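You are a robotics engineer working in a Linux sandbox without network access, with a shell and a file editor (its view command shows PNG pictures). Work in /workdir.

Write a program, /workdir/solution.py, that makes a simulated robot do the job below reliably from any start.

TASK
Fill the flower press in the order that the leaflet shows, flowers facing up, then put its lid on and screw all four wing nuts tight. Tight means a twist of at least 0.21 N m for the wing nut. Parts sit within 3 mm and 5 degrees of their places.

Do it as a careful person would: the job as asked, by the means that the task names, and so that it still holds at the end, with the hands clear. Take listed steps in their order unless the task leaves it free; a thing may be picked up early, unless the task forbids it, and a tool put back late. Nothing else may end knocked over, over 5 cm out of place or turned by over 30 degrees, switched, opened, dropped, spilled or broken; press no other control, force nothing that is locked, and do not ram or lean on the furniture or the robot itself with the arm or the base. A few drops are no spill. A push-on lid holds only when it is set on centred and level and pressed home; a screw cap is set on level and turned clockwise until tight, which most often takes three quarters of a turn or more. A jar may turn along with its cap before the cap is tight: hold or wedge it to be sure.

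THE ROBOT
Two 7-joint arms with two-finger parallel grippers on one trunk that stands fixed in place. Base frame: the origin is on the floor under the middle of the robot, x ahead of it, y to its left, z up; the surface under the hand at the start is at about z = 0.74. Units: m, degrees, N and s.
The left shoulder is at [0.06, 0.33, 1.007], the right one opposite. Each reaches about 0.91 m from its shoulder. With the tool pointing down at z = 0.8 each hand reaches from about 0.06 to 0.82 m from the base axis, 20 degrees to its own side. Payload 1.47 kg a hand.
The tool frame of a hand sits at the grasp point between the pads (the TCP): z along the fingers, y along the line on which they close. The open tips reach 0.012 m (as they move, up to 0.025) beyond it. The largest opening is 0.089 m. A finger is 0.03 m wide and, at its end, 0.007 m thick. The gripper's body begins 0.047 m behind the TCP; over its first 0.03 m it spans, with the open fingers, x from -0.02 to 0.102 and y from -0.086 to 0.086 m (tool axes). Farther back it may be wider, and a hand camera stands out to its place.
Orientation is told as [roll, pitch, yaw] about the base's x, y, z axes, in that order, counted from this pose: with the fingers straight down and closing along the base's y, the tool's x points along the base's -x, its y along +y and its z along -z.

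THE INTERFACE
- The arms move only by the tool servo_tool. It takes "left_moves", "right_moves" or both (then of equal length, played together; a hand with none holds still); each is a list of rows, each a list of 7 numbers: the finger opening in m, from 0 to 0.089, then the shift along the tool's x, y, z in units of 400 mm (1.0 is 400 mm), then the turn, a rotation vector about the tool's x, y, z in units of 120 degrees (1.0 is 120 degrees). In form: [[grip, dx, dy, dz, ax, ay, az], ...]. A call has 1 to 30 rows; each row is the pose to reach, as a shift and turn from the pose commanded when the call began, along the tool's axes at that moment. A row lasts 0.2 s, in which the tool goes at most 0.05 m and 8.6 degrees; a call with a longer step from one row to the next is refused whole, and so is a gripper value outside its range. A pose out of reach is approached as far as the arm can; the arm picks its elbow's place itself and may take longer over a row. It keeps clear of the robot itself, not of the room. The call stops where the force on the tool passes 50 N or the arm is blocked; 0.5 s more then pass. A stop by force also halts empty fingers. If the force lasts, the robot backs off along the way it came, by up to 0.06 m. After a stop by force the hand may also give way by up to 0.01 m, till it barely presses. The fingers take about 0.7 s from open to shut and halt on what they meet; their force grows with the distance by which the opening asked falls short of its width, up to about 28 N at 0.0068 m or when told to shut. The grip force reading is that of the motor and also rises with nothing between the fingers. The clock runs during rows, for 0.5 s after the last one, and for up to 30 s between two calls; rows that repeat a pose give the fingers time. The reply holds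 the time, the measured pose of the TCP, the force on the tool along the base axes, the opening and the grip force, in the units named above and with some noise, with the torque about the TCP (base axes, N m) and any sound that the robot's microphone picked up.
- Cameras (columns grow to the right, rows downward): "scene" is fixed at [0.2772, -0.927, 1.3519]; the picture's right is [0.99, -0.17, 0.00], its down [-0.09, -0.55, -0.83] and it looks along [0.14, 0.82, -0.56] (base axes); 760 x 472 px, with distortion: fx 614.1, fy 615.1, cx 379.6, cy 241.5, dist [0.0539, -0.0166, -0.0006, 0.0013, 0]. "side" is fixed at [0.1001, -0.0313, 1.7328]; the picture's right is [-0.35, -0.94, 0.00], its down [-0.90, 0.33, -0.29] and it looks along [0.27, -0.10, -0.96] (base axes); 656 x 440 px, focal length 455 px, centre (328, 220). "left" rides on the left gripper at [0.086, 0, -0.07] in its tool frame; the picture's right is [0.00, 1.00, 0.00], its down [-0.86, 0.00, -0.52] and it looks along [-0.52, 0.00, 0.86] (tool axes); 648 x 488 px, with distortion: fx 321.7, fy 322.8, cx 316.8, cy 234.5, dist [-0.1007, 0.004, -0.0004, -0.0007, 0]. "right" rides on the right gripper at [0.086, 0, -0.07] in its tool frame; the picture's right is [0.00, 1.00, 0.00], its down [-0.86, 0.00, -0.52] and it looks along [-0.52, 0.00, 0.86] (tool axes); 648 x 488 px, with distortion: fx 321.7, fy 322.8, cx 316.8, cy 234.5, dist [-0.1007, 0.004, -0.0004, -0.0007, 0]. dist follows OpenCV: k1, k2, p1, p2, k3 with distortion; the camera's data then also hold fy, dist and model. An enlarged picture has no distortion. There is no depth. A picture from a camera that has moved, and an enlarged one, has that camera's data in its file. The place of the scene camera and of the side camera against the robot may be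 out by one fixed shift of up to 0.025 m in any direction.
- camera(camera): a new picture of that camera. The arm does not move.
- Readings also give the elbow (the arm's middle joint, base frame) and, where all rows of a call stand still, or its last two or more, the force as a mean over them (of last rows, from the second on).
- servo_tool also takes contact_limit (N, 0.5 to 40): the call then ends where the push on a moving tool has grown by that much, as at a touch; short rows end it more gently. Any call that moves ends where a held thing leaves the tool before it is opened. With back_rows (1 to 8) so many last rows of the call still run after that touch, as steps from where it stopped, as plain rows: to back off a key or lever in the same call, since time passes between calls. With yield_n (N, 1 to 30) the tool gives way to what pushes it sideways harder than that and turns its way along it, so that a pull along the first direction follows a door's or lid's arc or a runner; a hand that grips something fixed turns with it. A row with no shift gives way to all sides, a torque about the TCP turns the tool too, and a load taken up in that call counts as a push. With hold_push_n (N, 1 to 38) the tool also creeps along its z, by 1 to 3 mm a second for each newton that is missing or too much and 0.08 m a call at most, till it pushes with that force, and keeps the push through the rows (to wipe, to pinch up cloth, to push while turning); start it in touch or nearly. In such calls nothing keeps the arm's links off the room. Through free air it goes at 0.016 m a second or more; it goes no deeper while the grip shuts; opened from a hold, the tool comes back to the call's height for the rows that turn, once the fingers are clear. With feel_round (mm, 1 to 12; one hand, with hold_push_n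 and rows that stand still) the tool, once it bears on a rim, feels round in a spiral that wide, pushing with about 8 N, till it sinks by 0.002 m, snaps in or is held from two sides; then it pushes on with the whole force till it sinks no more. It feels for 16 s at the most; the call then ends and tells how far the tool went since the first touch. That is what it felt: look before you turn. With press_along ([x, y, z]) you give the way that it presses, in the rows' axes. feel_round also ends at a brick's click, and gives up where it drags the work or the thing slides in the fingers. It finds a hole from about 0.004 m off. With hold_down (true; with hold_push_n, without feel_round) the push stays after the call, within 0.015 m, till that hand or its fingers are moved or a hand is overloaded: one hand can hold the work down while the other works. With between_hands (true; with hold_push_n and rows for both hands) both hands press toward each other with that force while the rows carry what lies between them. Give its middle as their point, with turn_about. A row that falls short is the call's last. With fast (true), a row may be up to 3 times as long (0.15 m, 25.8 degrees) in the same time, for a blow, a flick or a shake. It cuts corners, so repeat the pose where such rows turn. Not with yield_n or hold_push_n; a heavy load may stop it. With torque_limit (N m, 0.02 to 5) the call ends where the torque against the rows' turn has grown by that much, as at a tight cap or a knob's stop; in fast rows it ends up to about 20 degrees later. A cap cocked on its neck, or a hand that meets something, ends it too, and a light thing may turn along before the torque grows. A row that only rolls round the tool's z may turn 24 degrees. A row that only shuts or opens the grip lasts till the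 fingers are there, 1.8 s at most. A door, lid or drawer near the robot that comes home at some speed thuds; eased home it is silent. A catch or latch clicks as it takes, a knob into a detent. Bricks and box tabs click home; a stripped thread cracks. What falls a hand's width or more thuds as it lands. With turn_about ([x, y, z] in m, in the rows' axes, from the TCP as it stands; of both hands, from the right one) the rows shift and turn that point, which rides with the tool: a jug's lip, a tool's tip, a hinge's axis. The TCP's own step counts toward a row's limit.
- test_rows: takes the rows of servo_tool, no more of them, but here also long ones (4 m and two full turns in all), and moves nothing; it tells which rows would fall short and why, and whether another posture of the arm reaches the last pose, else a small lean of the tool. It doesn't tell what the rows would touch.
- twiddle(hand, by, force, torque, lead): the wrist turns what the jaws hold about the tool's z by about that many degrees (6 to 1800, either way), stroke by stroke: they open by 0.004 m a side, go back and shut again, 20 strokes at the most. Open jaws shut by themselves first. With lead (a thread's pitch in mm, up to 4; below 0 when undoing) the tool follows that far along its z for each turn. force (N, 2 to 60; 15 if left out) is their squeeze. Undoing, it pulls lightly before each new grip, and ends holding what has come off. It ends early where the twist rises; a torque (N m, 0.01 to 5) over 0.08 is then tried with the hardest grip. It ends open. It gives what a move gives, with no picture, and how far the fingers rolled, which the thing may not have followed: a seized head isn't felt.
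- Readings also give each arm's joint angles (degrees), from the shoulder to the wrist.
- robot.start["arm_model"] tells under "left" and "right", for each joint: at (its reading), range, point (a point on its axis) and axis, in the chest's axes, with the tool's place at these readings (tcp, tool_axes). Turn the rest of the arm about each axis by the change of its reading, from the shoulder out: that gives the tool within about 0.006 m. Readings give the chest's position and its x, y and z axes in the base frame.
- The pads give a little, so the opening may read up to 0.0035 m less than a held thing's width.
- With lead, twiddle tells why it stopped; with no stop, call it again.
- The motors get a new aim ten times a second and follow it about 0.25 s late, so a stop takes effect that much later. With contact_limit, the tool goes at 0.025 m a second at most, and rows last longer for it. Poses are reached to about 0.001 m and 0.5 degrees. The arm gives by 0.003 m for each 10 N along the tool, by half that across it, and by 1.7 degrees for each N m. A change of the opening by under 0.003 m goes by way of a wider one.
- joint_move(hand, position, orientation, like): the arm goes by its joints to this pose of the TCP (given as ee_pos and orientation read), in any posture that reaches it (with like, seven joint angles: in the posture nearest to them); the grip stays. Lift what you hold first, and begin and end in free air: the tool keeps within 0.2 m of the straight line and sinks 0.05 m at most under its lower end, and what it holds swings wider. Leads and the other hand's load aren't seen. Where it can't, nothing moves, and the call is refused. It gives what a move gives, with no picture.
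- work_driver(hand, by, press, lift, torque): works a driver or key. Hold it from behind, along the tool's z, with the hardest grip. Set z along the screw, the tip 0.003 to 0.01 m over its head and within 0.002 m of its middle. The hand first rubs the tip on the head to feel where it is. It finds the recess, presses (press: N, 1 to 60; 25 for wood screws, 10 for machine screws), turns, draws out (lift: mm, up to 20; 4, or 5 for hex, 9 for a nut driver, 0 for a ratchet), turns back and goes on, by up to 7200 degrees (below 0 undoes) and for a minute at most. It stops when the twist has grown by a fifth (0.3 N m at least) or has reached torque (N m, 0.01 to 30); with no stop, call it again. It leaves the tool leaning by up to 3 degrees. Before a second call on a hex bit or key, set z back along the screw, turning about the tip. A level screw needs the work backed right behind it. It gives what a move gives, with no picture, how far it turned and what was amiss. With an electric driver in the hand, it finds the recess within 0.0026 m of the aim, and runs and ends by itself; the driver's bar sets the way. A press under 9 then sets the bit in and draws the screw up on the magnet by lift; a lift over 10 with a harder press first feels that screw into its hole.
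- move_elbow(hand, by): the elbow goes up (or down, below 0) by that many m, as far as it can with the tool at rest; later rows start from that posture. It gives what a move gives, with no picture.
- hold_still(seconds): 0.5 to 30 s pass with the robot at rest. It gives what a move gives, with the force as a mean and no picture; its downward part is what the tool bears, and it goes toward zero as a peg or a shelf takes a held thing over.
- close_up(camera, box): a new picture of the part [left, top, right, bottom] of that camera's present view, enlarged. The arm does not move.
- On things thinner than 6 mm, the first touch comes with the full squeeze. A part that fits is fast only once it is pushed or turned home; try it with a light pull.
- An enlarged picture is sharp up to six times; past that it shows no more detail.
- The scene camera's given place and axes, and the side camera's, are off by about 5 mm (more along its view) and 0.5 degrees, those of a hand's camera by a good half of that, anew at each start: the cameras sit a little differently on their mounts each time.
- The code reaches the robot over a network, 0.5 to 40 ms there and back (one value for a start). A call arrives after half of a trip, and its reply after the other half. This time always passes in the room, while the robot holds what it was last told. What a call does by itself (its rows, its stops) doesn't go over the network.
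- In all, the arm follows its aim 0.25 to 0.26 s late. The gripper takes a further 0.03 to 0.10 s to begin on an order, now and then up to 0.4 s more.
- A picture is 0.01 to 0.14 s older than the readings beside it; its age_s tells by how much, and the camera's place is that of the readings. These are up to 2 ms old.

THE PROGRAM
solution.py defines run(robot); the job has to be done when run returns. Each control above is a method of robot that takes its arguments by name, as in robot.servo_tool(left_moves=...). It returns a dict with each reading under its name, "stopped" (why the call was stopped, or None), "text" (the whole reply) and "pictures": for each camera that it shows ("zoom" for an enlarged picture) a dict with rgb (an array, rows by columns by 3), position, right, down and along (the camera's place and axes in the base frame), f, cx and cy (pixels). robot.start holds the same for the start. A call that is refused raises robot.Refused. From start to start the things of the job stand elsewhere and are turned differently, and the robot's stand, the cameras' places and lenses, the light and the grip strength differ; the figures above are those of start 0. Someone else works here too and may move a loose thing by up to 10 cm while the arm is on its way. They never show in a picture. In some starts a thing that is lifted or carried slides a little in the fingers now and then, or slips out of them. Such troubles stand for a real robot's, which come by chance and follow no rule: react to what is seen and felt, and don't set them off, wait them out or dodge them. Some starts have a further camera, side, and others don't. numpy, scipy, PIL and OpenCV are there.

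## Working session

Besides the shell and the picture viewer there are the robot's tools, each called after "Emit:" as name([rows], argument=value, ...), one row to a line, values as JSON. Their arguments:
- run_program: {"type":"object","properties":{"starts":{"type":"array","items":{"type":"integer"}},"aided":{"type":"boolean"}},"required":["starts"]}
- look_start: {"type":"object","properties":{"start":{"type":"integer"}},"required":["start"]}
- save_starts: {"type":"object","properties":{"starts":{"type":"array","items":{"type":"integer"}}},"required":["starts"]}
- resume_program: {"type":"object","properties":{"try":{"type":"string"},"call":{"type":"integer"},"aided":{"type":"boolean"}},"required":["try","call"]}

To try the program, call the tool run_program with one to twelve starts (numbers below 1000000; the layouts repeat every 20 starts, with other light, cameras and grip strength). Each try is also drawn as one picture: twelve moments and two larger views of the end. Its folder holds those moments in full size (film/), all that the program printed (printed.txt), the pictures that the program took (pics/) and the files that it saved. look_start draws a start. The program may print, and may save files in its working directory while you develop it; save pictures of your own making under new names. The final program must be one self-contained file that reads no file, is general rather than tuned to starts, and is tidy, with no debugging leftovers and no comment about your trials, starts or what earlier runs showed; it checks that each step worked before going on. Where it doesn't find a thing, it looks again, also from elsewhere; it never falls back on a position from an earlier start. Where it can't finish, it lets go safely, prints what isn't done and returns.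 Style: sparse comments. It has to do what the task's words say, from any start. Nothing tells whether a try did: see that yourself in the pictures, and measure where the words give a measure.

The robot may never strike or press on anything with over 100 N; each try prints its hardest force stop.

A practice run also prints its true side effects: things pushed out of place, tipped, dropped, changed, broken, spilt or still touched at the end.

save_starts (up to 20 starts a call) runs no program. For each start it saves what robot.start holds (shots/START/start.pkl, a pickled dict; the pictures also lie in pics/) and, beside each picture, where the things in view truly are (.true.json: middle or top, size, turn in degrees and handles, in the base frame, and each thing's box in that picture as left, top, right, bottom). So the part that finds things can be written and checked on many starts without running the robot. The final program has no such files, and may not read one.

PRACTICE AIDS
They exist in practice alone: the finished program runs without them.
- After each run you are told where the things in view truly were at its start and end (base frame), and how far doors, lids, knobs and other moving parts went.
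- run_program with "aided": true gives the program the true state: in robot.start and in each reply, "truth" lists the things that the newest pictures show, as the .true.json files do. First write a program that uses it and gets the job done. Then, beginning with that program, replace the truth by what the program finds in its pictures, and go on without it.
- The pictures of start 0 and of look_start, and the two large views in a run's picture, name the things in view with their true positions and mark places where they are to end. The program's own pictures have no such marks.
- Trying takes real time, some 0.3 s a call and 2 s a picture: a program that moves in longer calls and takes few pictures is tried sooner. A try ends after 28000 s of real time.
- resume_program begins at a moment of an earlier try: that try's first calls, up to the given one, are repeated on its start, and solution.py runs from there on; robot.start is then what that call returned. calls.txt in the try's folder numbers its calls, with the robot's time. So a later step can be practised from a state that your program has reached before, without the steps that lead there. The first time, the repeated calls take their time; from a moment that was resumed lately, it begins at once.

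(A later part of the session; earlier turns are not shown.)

```bash
cd /workdir && sed -n 1,520p src/c_job.py
```

```text
@functools.cache
def hand_points(opening):
    """Points on the outside of a gripper, in its tool frame."""
    w = opening / 2
    profile = [(w, TIP), (w + FINGER, TIP), (w + 0.0135, 0.0145), (w + 0.018, -0.01), (0.053 + 0.75 * w, -0.039),
               (0.052, -0.06)]
    points = [(x, side * y, z) for a, b in zip(profile, profile[1:]) for y, z in np.linspace(a, b, 5)
              for x in np.linspace(-0.015, 0.015, 7) for side in (1, -1)]
    boxes = [((-0.02, -0.052, -0.06), (0.02, 0.052, -0.039)), ((-0.042, -0.052, -0.14), (0.042, 0.052, -0.06)),
             ((-0.063, -0.035, -0.13), (0, 0.035, -0.09)), ((0, -0.03, -0.11), (0.112, 0.03, -0.07)),
             ((-0.05, -0.055, -WRIST), (0.05, 0.055, -0.14))]
    for box in boxes:
        points += itertools.product(*(np.linspace(a, b, int((b - a) / 0.012) + 2) for a, b in zip(*box)))
    return np.array(points)


class Relief:
    """How high things stand round the press, on a grid of 1 mm in the frame of its base."""

    def __init__(self):
        x, y = np.mgrid[-350:401, -650:651] / 1000
        self.height = np.maximum(x - 0.16, 0) * 1.38 - PLATE - BOARD
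        self.height[(abs(x + 0.01) < 0.153) & (abs(y) < 0.403)] = -PLATE

    @staticmethod
    def cells(points):
        return tuple(np.clip(np.round(points[:, :2] * 1000) + (350, 650), 0, (750, 1300)).astype(int).T)

    def add(self, points):
        np.maximum.at(self.height, self.cells(points), points[:, 2])

    def block(self, top, half_x, half_y):
        self.add(top @ np.mgrid[-half_x:half_x:0.0006, -half_y:half_y:0.0006, :1].reshape(3, -1).T)

    def strew(self, points, height):
        """Add what is seen at these points, where nothing is known to stand."""
        seen = np.zeros(self.height.shape, bool)
        seen[self.cells(points)] = True
        seen = ndimage.maximum_filter(seen & (ndimage.maximum_filter(self.height, 9) <= -PLATE), 5)
        self.height[seen] = height

    def under(self, points):
        return self.height[self.cells(points)]


def pinched(tool, thing, axis):
    """The pose of a thing in the hand, once the fingers have centred it and turned this axis of it to theirs."""
    held = tool.inverse() @ thing
    across = held.R @ axis
    return Pose(held.p * (1, 0, 1), swing(across, np.sign(across[1]) * Y) @ held.R)


def pinched_nut(tool, nut):
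    return pinched(tool, nut, np.eye(3)[np.abs(tool.R[:, 1] @ nut.R).argmax()])


def on_wing_tips(nut):
    """Whether a nut rests on its hub and both wing tips; one that lies on its hub alone rolls when pinched."""
    return 108 < tilt(nut) < 140 and abs(nut.R[2, 0]) < 0.2


def lowest(nut):
    return (nut @ np.concatenate(NUT))[:, 2].min()


def away_from(spots, point):
    return [spot for spot in spots if np.hypot(*(spot - point)[:2]) > 0.03]


def edge_grip(side, slant, along=0.0):
    """A tool pose on the left or right edge of a sheet, in the sheet's frame."""
    R = rot(Z, -side * slant) @ np.array([X, side * Z, -side * Y]).T
    return Pose(vec(along, side * (SHEET_HALF - 0.012), 0) - TIP * R[:, 2], R)


def scoop(edge, depth, slant, dip, roll, gap):
    """A tool pose whose lower pad is this far below an edge (x outward) and reaches this far past it."""
    R = rot(Z, slant) @ rot(Y, -dip) @ np.array([-roll * Y, roll * Z, -X]).T
    contact = vec(0.015 * abs(np.sin(np.radians(slant))), 0, 0)
    return edge @ Pose(contact - R @ vec(0, -roll * gap, TIP - depth), R)


def leaning(tool, toward, degrees):
    """A tool pose tipped about its finger tips, so that the wrist moves this way."""
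    R = rot(np.cross(Z, toward), degrees) @ tool.R
    return Pose(tool @ (TIP * Z) - TIP * R[:, 2], R)


def rolling(start, degrees, opening, rate):
    """Steps that turn a hand clockwise, following the thread."""
    return [(start.slid(0, 0, turn, PITCH * max(turn, 0) / 360), opening)
            for turn in np.linspace(0, degrees, int(np.ceil(abs(degrees) / rate)) + 1)[1:]]


class Job:
    def __init__(self, robot):
        self.robot = robot
        self.arms = self.right, self.left = Arm(robot, "right"), Arm(robot, "left")
        self.driver = None
        self.stack, self.fetcher, self.patterns = 0.0, {}, {}
        self.kind, self.thickness, self.sheet_out = None, 0.0, False
        self.spots, self.tried = [], []
        self.survey_offsets = itertools.cycle((0.02, 0.1, -0.04))
        self.wings, self.turned, self.twists = {}, dict.fromkeys(CORNERS, 0.0), dict.fromkeys(CORNERS, 0.0)
        # These are kept in the frame of the press's base.
        self.holders, self.standing, self.lid, self.clutter, self.relief = [], [], None, np.zeros((0, 3)), None

    @property
    def base(self):
        return self.driver.base

    def other(self, arm):
        return self.left if arm is self.right else self.right

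    def nearest(self, point):
        return min(self.arms, key=lambda arm: np.linalg.norm(point - arm.shoulder))

    def use(self, arm):
        self.other(arm).park()
        return arm

    def let_go(self):
        """Set down what the hands hold, and lift them clear."""
        self.wings, self.spots = {}, []
        for arm in self.arms:
            with contextlib.suppress(self.robot.Refused):
                holding = arm.opening == 0 and arm.width > 0.001
                if holding:
                    arm.touch(0.3, 3, 0.005)
                if holding or arm.aim.p[2] < 0.88:
                    arm.grip(min(arm.width + 0.015, OPEN))
                    arm.attempt(arm.aim.slid(0, 0, z=-0.025), step=0.006, contact_limit=6)
                    arm.attempt(arm.aim + max(0.92 - arm.aim.p[2], 0.05) * Z, step=0.02)

    def retry(self, step, *arguments, tries=3):
        for left in reversed(range(tries)):
            try:
                return step(*arguments)
            except (Trouble, ValueError, self.robot.Refused):
                if not left:
                    raise
                self.let_go()

    def find_press(self):
        for arm in self.arms:
            arm.wake()
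        for arm, x, y in (self.right, 0.33, -0.15), (self.right, 0.45, -0.05), (self.left, 0.38, 0.15):
            view = self.use(arm).look(vec(x + 0.17, y, TABLE), vec(x, y, 1.19), roll=30)
            score, base = find_base(view, Pose((0.52, -0.05, TABLE + BOARD + PLATE)), (0.25, 0.4, 45))
            if score > 0.3:
                self.driver = self.nearest(base.p)
                self.driver.base = base
                return
        raise Trouble("the press was not found")

    def gauge(self, arm):
        """Calibrate a hand's camera on the base of the press, whose height is found by touch."""
        self.use(arm)
        centre, s = self.base.p, arm.side
        eyes = (-0.17, 0.03 * s, 0.27), (-0.02, 0.12 * s, 0.29), (0, 0, 0.26), (-0.03, -0.08 * s, 0.34)
        views = [arm.look(centre, centre + eye, 0.1, roll) for eye, roll in zip(eyes, (30, 110, 190, 260))]
        base = calibrate(views, self.base, 5)[1]
        above = Pose(base @ vec(-0.03, 0.03 * s, TIP + 0.008), down(180))
        if arm.reaches(above + 0.05 * Z):
            arm.travel(above, 0.9, opening=0)
            if not arm.touch(0.018):
                raise Trouble("the base of the press was not felt")
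            base.p[2] = arm.pose.p[2] - TIP
            arm.move(arm.aim + 0.1 * Z)
        else:
            base.p[2] = centre[2]
        arm.correction, arm.base = calibrate(views, base, 0.2)
        arm.balance = colour_balance(views, arm.base)

    def read_order(self):
        arm, centre = self.use(self.right), self.base.p
        for eye in (-0.08, 0, 0.36), (-0.05, -0.08, 0.32), (-0.14, 0.06, 0.4):
            order = read_leaflet(arm.look(centre + (0.29, 0, 0.12), centre + eye, roll=30), arm.base)
            if order:
                return [kind for flower in order for kind in ("card", flower)]
        raise Trouble("the leaflet could not be read")

    def overhead(self, arm):
        """A picture of the press from straight above, by which its place is brought up to date."""
        view = self.use(arm).look(arm.base.p, arm.base.p + 0.27 * Z, 0.11)
        for guess in arm.base, find_base(view, arm.base, (0.05, 0.05, 10))[1]:
            base, agreed = locate(view, guess, BOLT_TIPS, 0.008, 2.5, 0.0005)
            shift = arm.base.inverse() @ base
            if agreed > min(0.45 + 40 * np.linalg.norm(shift.p), 0.65):
                for each in self.arms:
                    each.base = each.base.slid(*shift.p[:2], shift.yaw)
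                break
        return view

    def map_out(self):
        """Note how high things stand; wood or brass that is not accounted for counts as a nut."""
        self.relief = relief = Relief()
        relief.block(Pose(self.stack * Z), 0.0685, 0.0685)
        for corner in CORNERS:
            bolt = vec(*np.multiply(corner, BOLT_AT), BOLT_HEIGHT + 0.002)
            relief.block(Pose(bolt * (1.12, 1.12, 0)), 0.0165, 0.0165)
            relief.block(Pose(bolt), 0.005, 0.005)
            if corner in self.wings:
                relief.block(Pose(bolt + 0.012 * Z, rot(Z, self.wings[corner] - self.base.yaw)), 0.017, 0.009)
        for spot in self.holders:
            relief.block(Pose(spot + 0.004 * Z), 0.011, 0.025)
        for spot in self.standing:
            relief.block(Pose(spot + 0.113 * Z), 0.007, 0.063)
        if self.lid:
            relief.block(self.lid + 0.001 * Z, 0.0685, 0.0685)
            relief.block(self.lid + 0.017 * Z, 0.011, 0.057)
        relief.strew(self.clutter, 0.008)

    def clears(self, arm, tool, opening):
        points = arm.base.inverse() @ tool @ hand_points(opening)
        return (points[:, 2] > self.relief.under(points)).all()

    def fits(self, arm, tool, opening):
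        """Whether the hand reaches this pose from above without touching anything."""
        return self.clears(arm, tool, opening) and arm.reaches(tool) and arm.reaches(tool + 0.05 * Z)

    def untried(self, tool):
        return not any(np.allclose(tool.R, other.R, atol=0.1) and np.allclose(tool.p, other.p, atol=0.005)
                       for other in self.tried)

    def rub(self, arm, first, last, opening):
        """Set the finger tips down on a thing, and take it along from one pose of the hand to another."""
        self.use(arm).travel(first + 0.035 * Z, 0.93, opening=opening)
        arm.touch(0.05, 2, 0.003)
        shift, turn = (last.p - first.p) * (1, 1, 0), wrap(last.yaw - first.yaw)
        arm.press(3, [(Pose(arm.aim.p + k * shift, rot(Z, k * turn) @ arm.aim.R), opening)
                      for k in np.linspace(-0.1, 1.05, 30).clip(0, 1)])
        arm.move(arm.aim + 0.1 * Z)

    def find_plates(self, first, shape, edge, wanted):
        """Plates that lie anywhere round the press, as (arm, pose of the plate's top, close views of it)."""
        for arm, y in (first, 0.25), (first, 0), (self.other(first), 0.25):
            area = self.use(arm).base.slid(0, y * arm.side, z=-PLATE)
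            views = [arm.look(area.p, area @ vec(*eye)) for eye in ((-0.02, 0, 0.42), (-0.14, 0, 0.41))]
            for agreed, rough in hunt(views, shape, edge, area, (0.2, 0.18), 50000):
                if agreed > 0.5 and wanted(arm.base.inverse() @ rough, {kind_of(view, rough) for view in views}):
                    eyes = (0, 0, 0.3), (-0.15, 0.08 * arm.side, 0.26), (-0.08, -0.15 * arm.side, 0.26)
                    near = [arm.look(rough.p, rough.p + eye, radius) for eye, radius in zip(eyes, (0.16, 0.11, 0.11))]
                    agreed, plate = hunt(near, shape, edge, Pose((*rough.p[:2], area.p[2])), 0.02, 10000, rough)[0]
                    if agreed > 0.7 and wanted(arm.base.inverse() @ plate, {kind_of(view, plate) for view in near}):
                        yield arm, plate, near

    # The sheets

    def see_sheets(self, arm, kinds, count):
        """The poses of the sheets of these kinds that stand on this arm's side."""
        area, sheets = self.use(arm).base.slid(0, 0.26 * arm.side, z=-PLATE), []
        for eye in (-0.22, 0, 0.37), (-0.26, -0.04 * arm.side, 0.35), (-0.17, 0.06 * arm.side, 0.37):
            view = arm.look(area @ vec(-0.04, 0, 0.06), area @ vec(*eye), 0.19, roll=45)
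            for kind, sheet in find_sheets(view, area, (0.16, 0.15, 0)):
                self.fetcher[kind], spot = arm, (arm.base.inverse() @ sheet.p) * (1, 1, 0)
                self.patterns.setdefault(kind, print_of(view, sheet))
                self.holders = away_from(self.holders, spot) + [spot]
                self.standing = away_from(self.standing, spot) + [spot]
                if kind in kinds:
                    sheets = [other for other in sheets if np.linalg.norm(other.p - sheet.p) > 0.03] + [sheet]
            if len(sheets) >= count:
                break
        return sheets

    def take_stock(self, order):
        self.lid = self.find_lid()
        for arm in self.arms:
            self.see_sheets(arm, order, 3)
        for kind in set(order) - set(self.fetcher):
            raise Trouble(f"no {kind} is seen in a holder")

    def tilted_place(self, arm):
        """The line on which a sheet's far edge is set down, and the sheet's pose as it gets there."""
        hinge = arm.base.slid(0, -arm.side * (SHEET_HALF - 0.0025), z=self.stack)
        return hinge, hinge @ Pose(R=rot(X, 25 * arm.side)) @ Pose((0, arm.side * SHEET_HALF, self.thickness / 2))

    def sheet_grip(self, arm, sheet):
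        """A tool pose at the outer edge of a standing sheet, such that the press is in reach too."""
        place = self.tilted_place(arm)[1]
        ways = [(22, 0), (26, 0), (26, -0.01), (30, -0.01), (30, -0.02), (34, -0.02)]
        if arm.base.p[1] * arm.side <= 0:
            ways = [(8, 0), (14, 0), (14, -0.01)] + ways
        return sheet @ min((edge_grip(arm.side, *way) for way in ways),
                           key=lambda grip: max(REACH, arm.stretch(sheet @ grip), arm.stretch(place @ grip)))

    def pluck_sheet(self, arm, sheet):
        """Pinch a standing sheet and lift it; its pose in the hand."""
        grasp = self.sheet_grip(arm, sheet)
        arm.fly(arm.within_reach(Pose(grasp.p * (1, 1, 0) + HIGH * Z, grasp.R)), (-35, 20, 10, 115, 50, 100, -142))
        arm.move(Pose(grasp.p * (1, 1, 0) + (sheet.p[2] + 0.085) * Z, grasp.R), opening=0.026)
        arm.move(grasp, step=0.005, rest=1, contact_limit=6)
        self.sheet_out = True
        arm.grip(0)
        arm.check_grip(0.0005, 0.005)
        held = pinched(arm.pose, sheet, Z)
        self.standing = away_from(self.standing, arm.base.inverse() @ sheet.p)
        arm.move(arm.aim + 0.065 * Z, step=0.01)
        return held

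    def scoops(self, top):
        """Ways to get a finger under a loose sheet, as (merit, arm, its pose in the hand, edge, two tool poses)."""
        places = [(turn, along) for turn in range(0, 360, 90) for along in (0, 0.02, -0.02)]
        places += [(turn, 0) for turn in range(45, 360, 90)]
        for (turn, along), slant, roll, arm in itertools.product(places, (0, 15, -15, 30, -30), (1, -1), self.arms):
            local = Pose(R=rot(Z, turn)).slid((SHEET_HALF + FLAT) / 2 ** 0.5 if turn % 90 else SHEET_HALF, along)
            edge = (arm.base @ top @ local).slid(0, 0, z=-self.thickness)
            for depth, dip in itertools.product((0.012, 0.008, 0.005, 0.0035), (0, 12, 22, 30, 37, 44)):
                tool = scoop(edge, depth, slant, dip, roll, 0.012 if dip else 0.009)
                outside = tool + (depth + 0.006) * edge.R[:, 0]
                if all(self.fits(arm, pose + -0.0005 * Z, 0.024) for pose in (tool, outside)):
                    if self.untried(tool):
                        held = scoop(local, depth, slant, 0, roll, 0).inverse()
                        yield depth / (1 + abs(slant) / 30), arm, held, edge, outside, tool
                    break

    def scoop_sheet(self, top, turns):
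        """Pinch a loose sheet by a raised edge and lift it; the arm, and the sheet's pose in the hand."""
        self.map_out()
        ways = list(self.scoops(top))
        if not ways:
            self.draw_to_edge(top)
            raise Trouble("a loose sheet has no edge that a finger gets under")
        _, arm, held, edge, outside, tool = max(
            ways, key=lambda way: way[0] * (1.6 if self.layable(*way[1:3], turns) else 1))
        self.tried.append(tool)
        self.use(arm).park()
        arm.travel(outside + 0.03 * Z, 0.98, opening=0.024)
        arm.move(outside + 0.003 * Z, step=0.005, contact_limit=4)
        arm.settle(outside, 0.0008, 3, step=0.003)
        for lift in 0, 0.001, 0.002:
            if arm.attempt(tool + lift * Z, step=0.002, rest=1, contact_limit=4):
                break
        arm.grip(0)
        arm.check_grip(0.0005, 0.019)
        # The sheet swings up about its far edge until it lies flat between the pads.
        span, normal = 2 * SHEET_HALF * edge.R[:, 0], edge.R[:, 2]
        arm.move(arm.aim + (swing(normal, tool.R @ held.R[:, 2]) @ span - span), step=0.006)
        arm.move(arm.within_reach(arm.aim + (HIGH - arm.aim.p[2]) * Z), step=0.03)
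        arm.check_grip(0.0005, 0.005)
        return arm, held

    def drag(self, start, goal):
        """Move a lying sheet with two finger tips on its margins; the poses are in the base's frame."""
        self.map_out()
        for arm, turn in itertools.product((self.driver, self.other(self.driver)), (0, 180, 90, 270)):
            first, last = (arm.base @ Pose(pose.p + TIP * Z, down(pose.yaw + turn)) for pose in (start, goal))
            if all(self.fits(arm, pose + 0.015 * Z, OPEN) for pose in (first, last)):
                return self.rub(arm, first, last, OPEN)

    def draw_to_edge(self, top):
        """Drag a sheet to where it juts out over the board's edge."""
        def cost(goal):
            swept = np.concatenate([SHEET[:, 0] @ goal.R.T + p for p in np.linspace(top.p, goal.p, 12)])
            return np.linalg.norm(goal.p - top.p) + 5 * np.mean(self.relief.under(swept) > -PLATE)

        x, y, _ = top.p
        spots = (0.115, y), (-0.135, y), (x, 0.375 * np.sign(y)), (0, 0.375 * np.sign(y)), (0.08, 0.375 * np.sign(y))
        goals = [Pose((*spot, self.thickness - PLATE), rot(Z, top.yaw - wrap(top.yaw, 90))) for spot in spots]
        for goal in sorted(goals, key=cost):
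            if self.untried(goal) and any(self.scoops(goal)):
                self.tried.append(goal)
                self.drag(top, goal)
                return

    def hover(self, arm):
        return self.tilted_place(arm)[1] + vec(0, 0.007 * arm.side, 0.057 - self.stack / 2)

    def carry_sheet(self, arm, held):
        """Take a sheet to above the press, and tip it face up on the first part of the way."""
        start, hover = (arm.aim @ held).p, self.hover(arm)
        ways = [Pose(start + (hover.p - start) * (0.2, share, 1) + 0.015 * X, hover.R) for share in (0.35, 0.5, 0.7)]
        ways = [tool for tool in (way @ held.inverse() for way in ways) if arm.stretch(tool) < REACH]
        arm.move(*ways[:1], step=0.01, contact_limit=4)
        arm.move(hover @ held.inverse())

    def upright(self, view, sheet):
        """The pose of a sheet, turned so that its flower points as it did in the holder."""
        fits = [(print_of(view, sheet @ turn) * self.patterns[self.kind]).sum() for turn in TURNS]
        return sheet if self.kind == "card" else sheet @ TURNS[np.argmax(np.add(fits, (0.1, 0, 0, 0)))]

    def see_in_hand(self, arm, held):
        watcher = self.other(arm)
        frame = watcher.base @ arm.base.inverse() @ arm.pose
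        face = (frame @ held).slid(0, 0, z=self.thickness / 2)
        for eye in (-0.05, -0.14 * arm.side, 0.25), (-0.12, -0.1 * arm.side, 0.24), (0.03, -0.15 * arm.side, 0.24):
            view = watcher.look(face.p, face.p + eye, 0.12, roll=60)
            for spread in (0.02, 0.014, 14), (0.07, 0.04, 45):
                seen, agreed = locate(view, scan(view, face, SHEET, spread, 0.002, any_edge)[0][1], SHEET, 0.003, 3)
                if 0.35 < agreed <= 0.65:
                    drooping, better = refine([view], seen, SHEET, 0.004, range(6))
                    seen, agreed = drooping, better - 0.2
                if agreed > 0.65:
                    return frame.inverse() @ self.upright(view, seen).slid(0, 0, z=-self.thickness / 2)
        raise Trouble("the sheet is not seen in the hand")

    def layable(self, arm, held, turns):
        """The first of these turns of a held sheet in which this arm can lay it, as its pose in the hand."""
        for turn in turns:
            grip = (held @ turn).inverse()
            along, across, _ = grip @ (TIP * Z)
            tool = self.tilted_place(arm)[1] @ grip
            if (abs(along) < 0.026 and 0.036 < arm.side * across < 0.0545 and grip.R[0, 0] > 0.75
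                    and arm.stretch(tool) < REACH + 0.01 and self.clears(arm, tool, self.thickness)):
                return held @ turn
        return None

    def meeting(self, giver, held):
        """The pose in which a held sheet is offered, and the grip by which the other hand takes it."""
        taker, hold = self.other(giver), held.inverse()
        grips = [edge_grip(taker.side, slant) for slant in (0, 14, 22, 28)]
        best = min(grips, key=lambda grip: not self.layable(taker, grip.inverse(), TURNS[:1]))
        body = KDTree(hold @ hand_points(0.026))
        for grip in [best] + [Pose(R=rot(Z, turn * taker.side)) @ grips[0] for turn in (90, -90, 180)]:
            if np.linalg.norm(grip.p - hold.p) < 0.095 or body.query(grip @ hand_points(0.026))[0].min() < 0.03:
                continue
            level = rot(Z, 90 - heading(giver.side * (grip.R - hold.R)[:, 2]))
            # The sheet slopes so that both hands point downward, which keeps their wrists off the trunk.
            for slope, back in itertools.product((80, 50, 120), (0.02, 0.07, 0.11)):
                sheet = Pose(self.base.p + (-back, 0, 0.2), rot(Y, slope * (level @ grip.R)[0, 2]) @ level)
                if all(arm.reaches(sheet @ tool.slid(0, 0, z=-0.06)) for arm, tool in ((giver, hold), (taker, grip))):
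                    return sheet, grip
        raise Trouble("a sheet cannot be handed over")

    def hand_over(self, giver, held):
        """Pass a sheet to the other hand, which takes it by the middle of an edge; its pose in that hand."""
        taker = self.other(giver)
        taker.park()
        shown = Pose(self.base.p + (-0.02, 0, 0.2), rot(Z, -90 * giver.side - heading(held.R[2]))) @ held.inverse()
        giver.fly(shown + 0.08 * Z, (-10, 0, 10, 100, 80, 90, 0))
        giver.move(shown, rest=1)
        held = self.see_in_hand(giver, held)
        sheet, grip = self.meeting(giver, held)
        taker.move(taker.within_reach(sheet @ grip.slid(0, 0, z=-0.08) + 0.06 * Z), opening=0.026)
        giver.move(sheet @ held.inverse(), rest=1)
        sheet = taker.base @ giver.base.inverse() @ giver.pose @ held
        taker.move(sheet @ grip.slid(0, 0, z=-0.04))
        taker.move(sheet @ grip, step=0.005, rest=1, contact_limit=6)
        taker.grip(0)
        taker.check_grip(0.0005, 0.005)
        giver.grip(0.026)
        giver.move(giver.aim.slid(0, 0, z=-0.05), step=0.015)
        giver.park()
        return pinched(taker.pose, sheet, Z)

    def put_in(self, arm, held, turns):
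        """Lay a held sheet in the press, passing it from hand to hand until the grip allows that; the arm that did."""
        self.clutter = self.clutter[:0]
        self.map_out()
        for rounds in range(9):
            ready = self.layable(arm, held, turns if rounds < 5 else turns + TURNS)
            if not ready:
                arm, held = self.other(arm), self.hand_over(arm, held)
                continue
            hover = self.hover(arm) @ ready.inverse()
            arm.travel(hover, arm.aim.p[2])
            held = self.see_in_hand(arm, ready)
            if self.layable(arm, held, TURNS[:1]) and self.lay_sheet(arm, held):
                return arm
        raise Trouble("a sheet does not go into the press")

    def lay_sheet(self, arm, held):
        """Set the sheet's far edge down between the bolts, then lower the near edge on one finger."""
        s = arm.side
        hinge, tilted = self.tilted_place(arm)
        clear = s * 0.007 * Y
        tool = tilted @ held.inverse()
        arm.move(tool + clear + 0.04 * Z)
        if not arm.attempt(tool + clear + 0.005 * Z, step=0.005, contact_limit=4):
            arm.check_grip(0.0005, 0.005)
            return False
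        arm.move(tool + 0.003 * Z, step=0.003)
        arm.move(tool, step=0.002)
        self.lower_edge(arm, hinge)
        arm.move(arm.aim + s * 0.01 * Y, step=0.002)
        arm.move(arm.aim + vec(0, s * 0.01, 0.03), step=0.015)
        arm.move(arm.aim + 0.12 * Z)
        return True

    def lower_edge(self, arm, hinge):
        s, start = arm.side, arm.aim.R
        pointing = hinge.R @ rot(X, 50 * s) @ (-s * Y)
        turn = turn_of(start.T @ np.array([hinge.R[:, 0], np.cross(pointing, hinge.R[:, 0]), pointing]).T)
        last = np.degrees(max(0.0097 - self.stack, 0.0037) / (2 * SHEET_HALF))
        lower, steps = -np.sign(start[2, 1]), []
        along, reach, _ = rot(X, -25 * s) @ (hinge.inverse() @ (arm.aim @ (TIP * Z)))
        overlap = 2 * SHEET_HALF - s * reach
        for k in np.linspace(0, 1, 13)[1:]:
            R = start @ rot(turn, min(1, 1.5 * k) * np.linalg.norm(turn))
            edge = hinge @ (rot(X, s * (25 + (last - 25) * k)) @ vec(along, 2 * s * SHEET_HALF, 0))
            opening = self.thickness + (0.018 - self.thickness) * min(1, 2 * k)
            tip = edge + unit(R[:, 2] * (0, 1, 1)) * (overlap + (0.003 - overlap) * k)
            steps.append((Pose(tip - R @ vec(0, lower * opening / 2, TIP), R), opening))
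        arm.play(steps)

    def square_up(self):
        """Nudge the stack to and fro by its edges with two fingers abreast, which turns its sheets straight."""
        self.map_out()
        for arm, turn in itertools.product((self.driver, self.other(self.driver)), (90, 270, 0, 180)):
            middle = arm.base @ Pose((0, 0, TIP + 0.0016), down(turn))
            if all(self.fits(arm, middle.slid(x, 0), 0.06) for x in (0.0848, -0.0848)):
                for x in 0.0725, -0.0725, 0.0725, -0.075:
                    beside = middle.slid(0.083 * np.sign(x), 0)
                    self.use(arm).travel(beside + 0.02 * Z, middle.p[2] + 0.04, opening=0.06)
                    arm.move(beside, step=0.005, contact_limit=4)
                    arm.attempt(middle.slid(x, 0), step=0.001, rest=1, contact_limit=2)
                    arm.move(beside, beside + 0.04 * Z, step=0.01)
                return

    def see_top(self, arm, square):
        """Check that the sheet lies on top of the stack, and square the stack up if asked to or if need be."""
        place = Pose((self.stack + self.thickness) * Z)
        for degrees in 0 if square else 2, 2, 3, 4.8:
            view = self.overhead(arm)
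            sheet, agreed = locate(view, arm.base @ place, SHEET, 0.006, 10, 0.0005)
            if agreed < 0.72 or kind_of(view, sheet) != self.kind:
                raise Trouble(f"the {self.kind} does not lie face up in the press")
            off = arm.base.inverse() @ sheet
```

```bash
cd /workdir && sed -n 520,971p src/c_job.py
```

```text
            off = arm.base.inverse() @ sheet
            if np.hypot(*off.p[:2]) < 0.0028 and abs(off.yaw) < degrees:
                return
            self.clutter = arm.base.inverse() @ warm_points(view, arm.base + -0.003 * Z, (0.12, 0.12))
            self.square_up()
        raise Trouble(f"the {self.kind} lies off its place")

    def retrieve_sheet(self, turns):
        """Pick up a sheet that has got loose; the arm and its pose in the hand, or None if none lies about."""
        def loose(top, faces):
            astray = tilt(top) > 4 or np.linalg.norm(top.p - (self.stack + self.thickness) * Z) > 0.0045
            return astray and tilt(top) < 80 and (self.kind in faces or faces == {None})

        edge = card_edge if self.kind == "card" else white_edge
        for arm, top, views in self.find_plates(self.fetcher[self.kind], SHEET, edge, loose):
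            ground = Pose((*top.p[:2], arm.base.p[2] - 0.003))
            self.clutter = arm.base.inverse() @ clutter_round(views[0], top, ground)
            face = Pose() if any(kind_of(view, top) for view in views) else OVER
            top = arm.base.inverse() @ self.upright(views[0], top)
            arm, held = self.scoop_sheet(top, [face @ turn for turn in turns])
            return arm, held @ face
        return None

    def place_sheet(self, count, last):
        arm = self.fetcher[self.kind]
        turns = TURNS + [OVER @ turn for turn in TURNS] if self.kind == "card" else TURNS[:1]
        standing = self.see_sheets(arm, [self.kind], count)
        if len(standing) >= (count if self.sheet_out else 1):
            taken = arm, self.pluck_sheet(arm, max(standing, key=lambda sheet: sheet.p[0]))
            self.carry_sheet(*taken)
        else:
            taken = self.retrieve_sheet(turns)
        self.see_top(self.other(self.put_in(*taken, turns)) if taken else arm, last)

    def add_sheet(self, kinds):
        """Lay the first of the sheets that are left."""
        self.kind, self.thickness = kinds[0], CARD if kinds[0] == "card" else BLOTTER
        self.sheet_out, self.tried = False, []
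        self.retry(self.place_sheet, kinds.count(self.kind), len(kinds) == 1, tries=10)
        self.stack += self.thickness

    # The lid

    def find_lid(self):
        def loose(top, faces):
            return np.linalg.norm(top.p) > 0.012 and "wood" in faces

        for arm, top, views in self.find_plates(self.left, RIM, brown_edge, loose):
            return arm.base.inverse() @ along_bar(views, top)
        raise Trouble("the lid was not found")

    def lid_plan(self, lid):
        """An arm, and a pose of its hand on the lid that reaches both the lid and the press."""
        for lean, arm, flip in itertools.product((0, 8, -8, 15, -15, 22, -22), self.arms, (90, -90)):
            grip = leaning(Pose((0, 0, TIP + 0.003 + 0.015 * np.sin(np.radians(abs(lean)))), down(flip)), Y, lean)
            for place in (arm.base.slid(0, 0, turn, self.stack + PLATE) for turn in (0, 180)):
                if arm.reaches((lid + 0.05 * Z) @ grip) and arm.reaches((place + 0.04 * Z) @ grip):
                    return arm, grip, place
        raise Trouble("the lid is out of reach")

    def take_lid(self):
        rough, self.lid = self.lid or self.find_lid(), None
        arm = self.use(self.lid_plan(self.base @ rough)[0])
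        lid = arm.base @ rough
        if tilt(rough) < 3 and abs(rough.p[2]) < 0.004:
            level = Pose((*lid.p[:2], arm.base.p[2]), rot(Z, lid.yaw))
            lid, agreed = locate(arm.look(level.p, level.p + 0.27 * Z, 0.11), level, RIM, 0.012, 8, 0.0015, wood_edge)
            if agreed < 0.5:
                raise Trouble("the lid is no longer where it was")
        arm, grip, place = self.lid_plan(lid)
        self.use(arm).travel((lid + 0.035 * lid.R[:, 2]) @ grip, 0.93, opening=0.045)
        arm.move(lid @ grip, step=0.005, rest=1, contact_limit=6)
        arm.grip(0)
        arm.check_grip(0.013, 0.02)
        held = pinched(arm.pose, lid, X)
        arm.move(arm.aim + 0.03 * Z, step=0.006)
        return arm, held, place

    def lower_lid(self, arm, held, place):
        for doubt, offset in (0.0025, 0), (0, 0), (0, 0.002), (0, -0.002):
            above = (place + 0.035 * Z) @ held.inverse()
            arm.travel(above, above.p[2] + 0.01, rest=2)
            seen, agreed = follow_slide(arm.picture(), arm.pose, held, HELD_LID)
            if agreed > 0.35 and np.linalg.norm(seen.p - held.p) > doubt:
                held = seen
                arm.move((place + 0.035 * Z) @ held.inverse())
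            arm.settle(place.slid(0, offset, z=BOLT_HEIGHT - self.stack + 0.003) @ held.inverse())
            arm.touch(BOLT_HEIGHT - self.stack + 0.006, 5, 0.002)
            if (arm.pose @ held).p[2] > place.p[2] + 0.003:
                arm.press(10, [(arm.aim, 0)] * 15)
            arm.check_grip(0.013, 0.02)
            if (arm.pose @ held).p[2] < place.p[2] + 0.003:
                return
        raise Trouble("the lid does not go over the bolts")

    def lid_is_on(self):
        view, top = self.overhead(self.driver), self.driver.base.slid(0, 0, z=self.stack + PLATE)
        return locate(view, top, RIM, 0.002, 1, 0.0005, wood_edge)[1] > 0.7

    def add_lid(self):
        if not self.lid_is_on():
            arm, held, place = self.take_lid()
            self.lower_lid(arm, held, place)
            arm.grip(0.045)
            arm.move(arm.aim + 0.08 * Z)
            if not self.lid_is_on():
                raise Trouble("the lid does not lie level on the press")
        self.lid = Pose((self.stack + PLATE) * Z)

    # The nuts

    def survey(self, back):
        """Note where nuts may be, those on the press first, and all else that stands on the board."""
        found, clutter = [], []
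        for arm, y in (self.left, 0.28), (self.driver, 0), (self.right, -0.28):
            area, half = arm.base.slid(-0.025, y, z=-0.003), (0.172, 0.18)
            view = self.use(arm).look(area.p, area @ vec(-back, 0, 0.4))
            warm = arm.base.inverse() @ warm_points(view, area, half)
            clutter.append(warm[(np.abs(warm).max(1) > 0.08) & (warm[:, 0] > -0.185)])
            for brass in distant_brass, deep_brass:
                for score, spot in brass_spots(view, area, half, brass):
                    ray = view.camera.p - spot
                    on_lid = spot + ray * (self.stack + PLATE + 0.01) / ray[2]
                    if np.abs(arm.base.inverse() @ on_lid).max() < PLATE_HALF:
                        spot = on_lid
                    local = arm.base.inverse() @ spot
                    on_holder = (np.abs(self.holders - local) < (0.013, 0.028, 1)).all(1).any()
                    on_wood = np.abs(local).max() < 0.082 or on_holder
                    found.append((on_wood and brass is distant_brass, -score - on_wood, spot))
        plain, doubtful, self.clutter = [], [], np.concatenate(clutter)
        for in_doubt, _, spot in sorted(found, key=lambda entry: entry[:2]):
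            known = plain + doubtful + [self.bolt(corner) for corner in self.wings]
            if all(np.linalg.norm((spot - other)[:2]) > 0.018 for other in known):
                (doubtful if in_doubt else plain).append(spot)
        self.spots = plain or doubtful[:2]

    def see_nut(self, arm, spot):
        """The pose of the nut near this spot, or None."""
        above = self.use(arm).look(spot, spot + 0.26 * Z, 0.04)
        roomy = unit((arm.shoulder + vec(0.42, -0.08 * arm.side, 0) - spot) * (1, 1, 0))
        sides = [rot(Z, turn) @ roomy for turn in (0, 60, -60)]
        sides.sort(key=lambda side: np.abs(self.base.inverse() @ (spot + 0.035 * side))[:2].max() < PLATE_HALF)
        fits = []
        for side in sides[:2]:
            views = [above, arm.look(spot, spot + 0.22 * Z + 0.14 * side, 0.035)]
            fits += [fit_nut(views, spot, brass) for brass in (any_brass, deep_brass)]
            nut, match = max(fits, key=lambda fit: fit[1])
            if not 0.4 < match < 0.65:
                break
        if match < 0.6 or any(np.linalg.norm(nut.p - self.bolt(corner)) < 0.008 for corner in self.wings):
            return None
        if tilt(nut) < 6:
            nut = Pose(nut @ NUT_MIDDLE - NUT_MIDDLE, rot(Z, nut.yaw))
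        grounds = arm.base.p[2] + vec(-PLATE - BOARD, -PLATE, self.stack + PLATE)
        gap = min(grounds - lowest(nut), key=abs)
        return nut + gap * (abs(gap) < 0.003) * Z

    def free_spots(self, near):
        grid = np.mgrid[-0.13:0.1:0.02, -0.36:0.37:0.02, -PLATE:0].reshape(3, -1).T
        around = np.array([(x, y, 0) for radius in (0.012, 0.025, 0.04) for x, y in circle(0, 0, radius, 24)])
        spots = [self.base @ spot for spot in grid if self.relief.under(spot + around).max() <= -PLATE]
        return sorted((spot for spot in spots if 0.36 < np.hypot(*(spot - self.driver.shoulder)[:2]) < 0.62),
                      key=lambda spot: np.linalg.norm(spot - near) + 3 * max(0, self.base.p[0] - 0.07 - spot[0]))

    def driver_grips(self, nut):
        """Grips that bring a nut on: (tool pose, opening, attitude to put it down in, or None if it is ready)."""
        if tilt(nut) < 45:
            for off, flip in itertools.product((0, 10, -10), (0, 180)):
                yield nut @ Pose((0, 0, TIP + 0.0098), down(flip + off)), 0.011, None
            return
        # A lying nut is pinched across its wing tips with the corners of the fingers, and tipped up in the air.
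        level = Pose(nut @ WING_TIPS, rot(Z, heading(nut.R[:, 2])))
        wings = level.R[:, 0]
        inward = wings @ unit((self.driver.shoulder - nut.p) * (1, 1, 0))
        if on_wing_tips(nut) and -0.3 < inward < 0.5 and (nut.p + 0.22 * wings)[0] > 0.32:
            R = rot(Y, 55) @ DOWN
            attitude = rot(level.R[:, 1], -86) @ nut.R
            yield level @ Pose(-R @ vec(-0.013, 0, TIP - 0.002), R), 0.038, attitude

    def moving_grips(self, arm, nut):
        """Grips that only serve to take a nut to a better place."""
        if tilt(nut) > 160:
            for shift, turn in itertools.product((0, 0.011, -0.011), (0, 180, 25, -25, 155, -155)):
                yield nut @ Pose(R=rot(Z, turn)).slid(shift, 0, z=0.004 - TIP), 0.02, rot(nut.R[:, 0], 35) @ nut.R
        elif tilt(nut) > 45:
            level = Pose(nut @ WING_TIPS, rot(Z, heading(nut.R[:, 2])))
            if on_wing_tips(nut):
                for lean, shift, flip in itertools.product((0, 15, 25), (0, 0.01, -0.01), (0, 180)):
                    tool = level @ Pose((shift, 0, TIP - 0.0025), down(flip))
                    yield leaning(tool, level.R[:, 0] * np.sign(-shift or 1), lean), 0.038, nut.R
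            attitude = rot(level.R[:, 1], 120 - tilt(nut)) @ nut.R
            foot = Pose((*(nut @ HUB_MIDDLE)[:2], lowest(nut)), level.R)
            for shift, flip in itertools.product((0, 0.011, -0.011), (90, -90)):
                yield foot @ Pose((0.0005, shift, TIP + 0.0087), down(flip)), 0.016, attitude
        else:
            leans = [(arm.shoulder - nut.p, lean) for lean in (0, 4, 8, 14, 20, 26)]
            leans += [(nut.p - self.base.p, lean) for lean in (10, 20)]
            for off, shift, lean, flip in itertools.product((0, 10, -10, 30, -30), (0, 0.012, -0.012), leans, (0, 180)):
                tool = nut @ Pose(R=down(flip + off)) @ Pose((shift, 0, -TIP - 0.0108))
                yield leaning(tool, *lean), 0.011 if abs(off) < 20 else 0.023, rot(Z, nut.yaw)

    def place_for(self, arm, held, opening, attitude, near):
        """Where to put a held nut down so that the driving hand can go on with it."""
        shape = np.concatenate([*NUT, held.inverse() @ hand_points(opening)]) @ attitude.T
        for spot, turn in itertools.product(self.free_spots(near), (0, 30, -30, 60, -60, 90, -90, 135, -135, 180)):
            place = Pose(spot - shape[:, 2].min() * Z, rot(Z, turn) @ attitude)
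            lying = Pose(place.p, rot(Z, heading(place.R[:, 2]) + 90) @ rot(X, 120))
            settled = lying if tilt(place) > 60 else Pose(spot, rot(Z, place.yaw))
            onward = (self.fits(self.driver, tool + 0.001 * Z, width) for tool, width, _ in self.driver_grips(settled))
            if self.fits(arm, place @ held.inverse() + 0.001 * Z, opening) and any(onward):
                return place
        return None

    def nut_plan(self, nut, seer):
        """An arm, its pose and opening at the nut, and where it puts the nut down (None: on a bolt)."""
        middle = nut @ NUT_MIDDLE
        self.clutter = self.clutter[np.hypot(*(self.clutter - seer.base.inverse() @ middle).T[:2]) > 0.022]
        self.map_out()
        ways = [(seer, self.driver_grips(nut))] * (seer is self.driver)
        ways += [(arm, self.moving_grips(arm, nut)) for arm in (seer, self.other(seer))]
        for arm, grips in ways:
            for tool, opening, attitude in grips:
                if self.untried(tool) and self.fits(arm, tool + 0.0005 * Z, opening):
                    if attitude is None:
                        return arm, tool, opening, None
                    place = self.place_for(arm, pinched_nut(tool, nut), opening, attitude, middle)
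                    if place:
                        return arm, tool, opening, place
        self.draw_clear(seer, nut)
        raise Trouble("a nut lies where no hand can take it")

    def draw_clear(self, arm, nut):
        """Drag a nut toward open ground, under the tips of the closed fingers."""
        def crowding(goal):
            around = [goal + (*step, 0) for radius in (0.01, 0.02, 0.03) for step in circle(0, 0, radius, 24)]
            passed = np.concatenate([body + k * (goal - middle) for k in (0.1, 0.3, 0.6, 1)])
            ground = body[:, 2].min() + 0.002
            return sum(np.mean(self.relief.under(points) > ground) for points in (np.array(around), passed))

        local = arm.base.inverse() @ nut
        body, middle = local @ np.concatenate(NUT), local @ NUT_MIDDLE
        goals = [middle + (*step, 0) for radius in (0.03, 0.015) for step in circle(0, 0, radius, 16)]
        goals = sorted((goal for goal in goals if goal[0] > min(middle[0], -0.183) - 0.001), key=crowding)
        shifts = sorted(np.mgrid[-20:21:5, -10:11:5].reshape(2, -1).T / 1000, key=lambda xy: np.hypot(*xy * (1, 3)))
        for goal, shift, turn in itertools.product(goals[:10], shifts, (0, 180, 90, -90, 45, -45, 135, -135)):
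            tips = Pose(local @ HUB_MIDDLE * (1, 1, 0), down(local.yaw + turn)).slid(*shift)
            covered = body[(np.abs(tips.inverse() @ body) < (0.0135, 0.0055, 1)).all(1)]
            first = arm.base @ tips + (covered[:, 2].max(initial=-1) + TIP) * Z
            last = first + arm.base.R @ (goal - middle)
            if self.untried(first) and all(self.fits(arm, pose + -0.001 * Z, 0) for pose in (first, last)):
                self.tried.append(first)
                self.rub(arm, first, last, 0)
                return

    def pick_nut(self, arm, tool, opening, nut):
        self.tried.append(tool)
        self.use(arm).travel(tool + 0.02 * Z, 0.9, opening=opening)
        arm.move(tool + 0.003 * Z, step=0.005, contact_limit=6)
        arm.settle(tool, 0.0008, 3, step=0.003, contact_limit=8)
        if on_wing_tips(nut) and opening > 0.03:
            arm.touch(0.002, 1.5)
        arm.grip(0)
        arm.check_grip(max(opening - 0.025, 0.001), opening - 0.005)
        held = pinched_nut(arm.pose, nut)
        arm.move(arm.aim + 0.005 * Z, step=0.002)
        arm.wait(0.5)
        if arm.force[2] < -2:
            raise Trouble("a nut does not come away")
        self.tried = []
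        arm.move(arm.aim + 0.018 * Z, step=0.009)
        return held

    def headroom(self, arm, held, goal):
        """The height at which a hand with a nut passes over all that stands on its way to a pose."""
        body = np.concatenate([hand_points(arm.width), held @ np.concatenate(NUT)])
        heights = []
        for pose in arm.way([goal], 0.005):
            points = arm.base.inverse() @ pose @ body
            heights.append(pose.p[2] + (self.relief.under(points) - points[:, 2]).max())
        return max(heights) + 0.02

    def put_nut(self, arm, held, place, opening):
        above = place @ held.inverse() + 0.008 * Z
        arm.travel(above, self.headroom(arm, held, above))
        arm.touch(0.012, 2)
        arm.grip(opening)
        arm.move(arm.aim + 0.03 * Z, step=0.008)
        self.spots.insert(0, place @ NUT_MIDDLE)

    def take_nut(self):
        """Bring a nut upright into the driving hand, by way of a free spot if need be; its pose there and before."""
        if not self.spots:
            self.survey(next(self.survey_offsets))
        for _ in range(8):
            if not self.spots:
                break
            spot = self.spots.pop(0)
            seer = self.driver if self.driver.reaches(Pose(spot + 0.08 * Z, down(180))) else self.nearest(spot)
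            nut = self.see_nut(seer, spot)
            if nut is None:
                continue
            arm, tool, opening, place = self.nut_plan(nut, seer)
            held = self.pick_nut(arm, tool, opening, nut)
            if place is None:
                return held, nut
            self.put_nut(arm, held, place, opening)
        raise Trouble("no further nut could be taken")

    def bolt(self, corner):
        return self.driver.base @ vec(*np.multiply(corner, BOLT_AT), BOLT_HEIGHT)

    def see_bolts(self):
        """Note from above which bolts bear a nut, and how its wings stand."""
        view = self.overhead(self.driver)
        seen = {corner: nut_on_bolt(view, self.driver.base, corner) for corner in CORNERS}
        self.wings = {corner: yaw for corner, yaw in seen.items() if yaw is not None}

    def start_nut(self, held, bolt):
        """Set the held nut on a bolt and turn it; whether the thread has taken it."""
        arm = self.driver
        R = down(heading(bolt - arm.shoulder) + 180 * arm.side + 135)
        above = Pose(bolt + 0.005 * Z - R @ held.p, R)
        arm.travel(above + 0.008 * Z, 0.85)
        arm.settle(above, 0.0006, step=0.004, contact_limit=6)
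        if arm.touch(0.013):
            arm.press(4)
            first = arm.pose.p[2]
            arm.press(4, rolling(arm.aim, 260, 0, 14), torque_limit=0.15)
            if first - arm.pose.p[2] > 0.0004:
                return True
        # A nut that has caught the thread makes a light pull feel the weight of the press.
        low = arm.aim
        arm.move(low + 0.004 * Z, step=0.001)
        arm.wait(1.5)
        caught = arm.force[2] < -1.3
        if caught:
            arm.move(low, step=0.001)
        return caught

    def seat_nut(self, corner):
        self.see_bolts()
        if corner not in self.wings:
            held, origin = self.take_nut()
            self.turned[corner] = 0.0
            if self.start_nut(held, self.bolt(corner)):
                self.leave()
            else:
                self.put_nut(self.driver, held, origin, 0.011)
            self.see_bolts()
        if corner not in self.wings:
            raise Trouble("a nut does not take the thread")

    def nut_grip(self, corner):
        height = TIP + 0.009 - PITCH * self.turned[corner] / 360
        return Pose(self.bolt(corner) + height * Z, down(self.wings[corner]))

    def visit(self, corner):
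        """Bring the open fingers down beside the wings of a nut on its bolt."""
        arm = self.use(self.driver)
        if corner not in self.wings:
            self.see_bolts()
        if corner not in self.wings:
            raise Trouble("a nut is no longer seen on its bolt")
        yaw = arm.twist(arm.aim, arm.last_joint)
        grip = min((self.nut_grip(corner).slid(0, 0, turn) for turn in (0, 180)),
                   key=lambda grip: (not arm.reaches(grip), abs(arm.twist(grip) - yaw)))
        arm.travel(grip + 0.008 * Z, grip.p[2] + 0.035, opening=0.03)
        arm.move(grip, step=0.004, contact_limit=6)

    def leave(self):
        self.driver.grip(0.03)
        self.driver.move(self.driver.aim + 0.035 * Z)

    def stroke(self, corner, degrees, opening, torque, rate):
        """Turn a nut by this much at most, with a new grip if the wrist needs one."""
        arm = self.driver
        grip, wound = Pose(self.nut_grip(corner).p, arm.aim.R), -arm.side * arm.last_joint
        steps = [(grip, arm.opening)]
        if wound > 0 and wound + degrees > 110:
            steps = [(arm.aim, 0.048), (grip, 0.048)] + rolling(grip, -180, 0.048, 22.5)
            grip, wound = steps[-1][0], wound - 180
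        steps += [(grip, opening)] * (steps[-1][1] != opening) + rolling(grip, min(degrees, 115 - wound), opening, rate)
        arm.play(steps + steps[-1:], torque_limit=torque)
        self.turned[corner] += (grip.yaw - arm.pose.yaw + 20) % 360 - 20
        self.wings[corner] = arm.pose.yaw
        arm.check_grip(0.001, 0.012)

    def run_down(self, corner, total):
        """Spin a nut down until it has turned this far in all, or bears; a loose grip does not drag the press."""
        self.visit(corner)
        stops = 0
        while self.turned[corner] < total - 10 and stops < 2:
            self.stroke(corner, min(total - self.turned[corner], 180), opening=0.008, torque=0.15, rate=22.5)
            stops = stops + 1 if self.driver.stopped else 0
        self.leave()

    def add_nut(self, corner):
        self.retry(self.seat_nut, corner, tries=10)
        self.retry(self.run_down, corner, 1440)

    def firm_up(self, corner):
        """Turn a nut on in small steps until it resists twice running; whether it did so at once."""
        self.visit(corner)
        twists = []
        while len(twists) < 6 and not (len(twists) > 1 and min(twists[-2:]) > TORQUE):
            self.stroke(corner, 5 if self.twists[corner] > 0.18 else 12, opening=0, torque=0.7, rate=8)
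            self.twists[corner] = 1.0 if self.driver.stopped else self.driver.moment[2]
            twists.append(self.twists[corner])
        self.leave()
        return min(twists) > TORQUE

    def tighten(self):
        """Tighten crosswise, a little at a time so that the lid stays level, until a round finds all nuts tight."""
        self.see_bolts()
        for total, corner in itertools.product((1640, 1750), CORNERS):
            self.retry(self.run_down, corner, total)
        for _ in range(15):
            if all([self.retry(self.firm_up, corner) for corner in CORNERS]):
                return
        raise Trouble("the nuts do not get tight")

    def fill(self):
        self.retry(self.find_press)
        for arm in self.driver, self.other(self.driver):
            self.retry(self.gauge, arm)
        order = self.retry(self.read_order)
        self.retry(self.take_stock, order)
        for k in range(len(order)):
            self.add_sheet(order[k:])

    def close(self):
        self.retry(self.add_lid, tries=6)

    def add_nuts(self):
        for corner in CORNERS:
            self.retry(self.add_nut, corner, tries=2)


def run(robot):
    job = Job(robot)
    steps = {"filling the press": job.fill, "putting the lid on": job.close,
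             "screwing the wing nuts on": job.add_nuts, "tightening them": job.tighten}
    for k, step in enumerate(steps.values()):
        try:
            step()
        except Exception as trouble:
            print(f"Not done: {', '.join(list(steps)[k:])} ({trouble})")
            job.let_go()
            break
    for arm in job.arms:
        with contextlib.suppress(Trouble, robot.Refused):
            arm.park()
```

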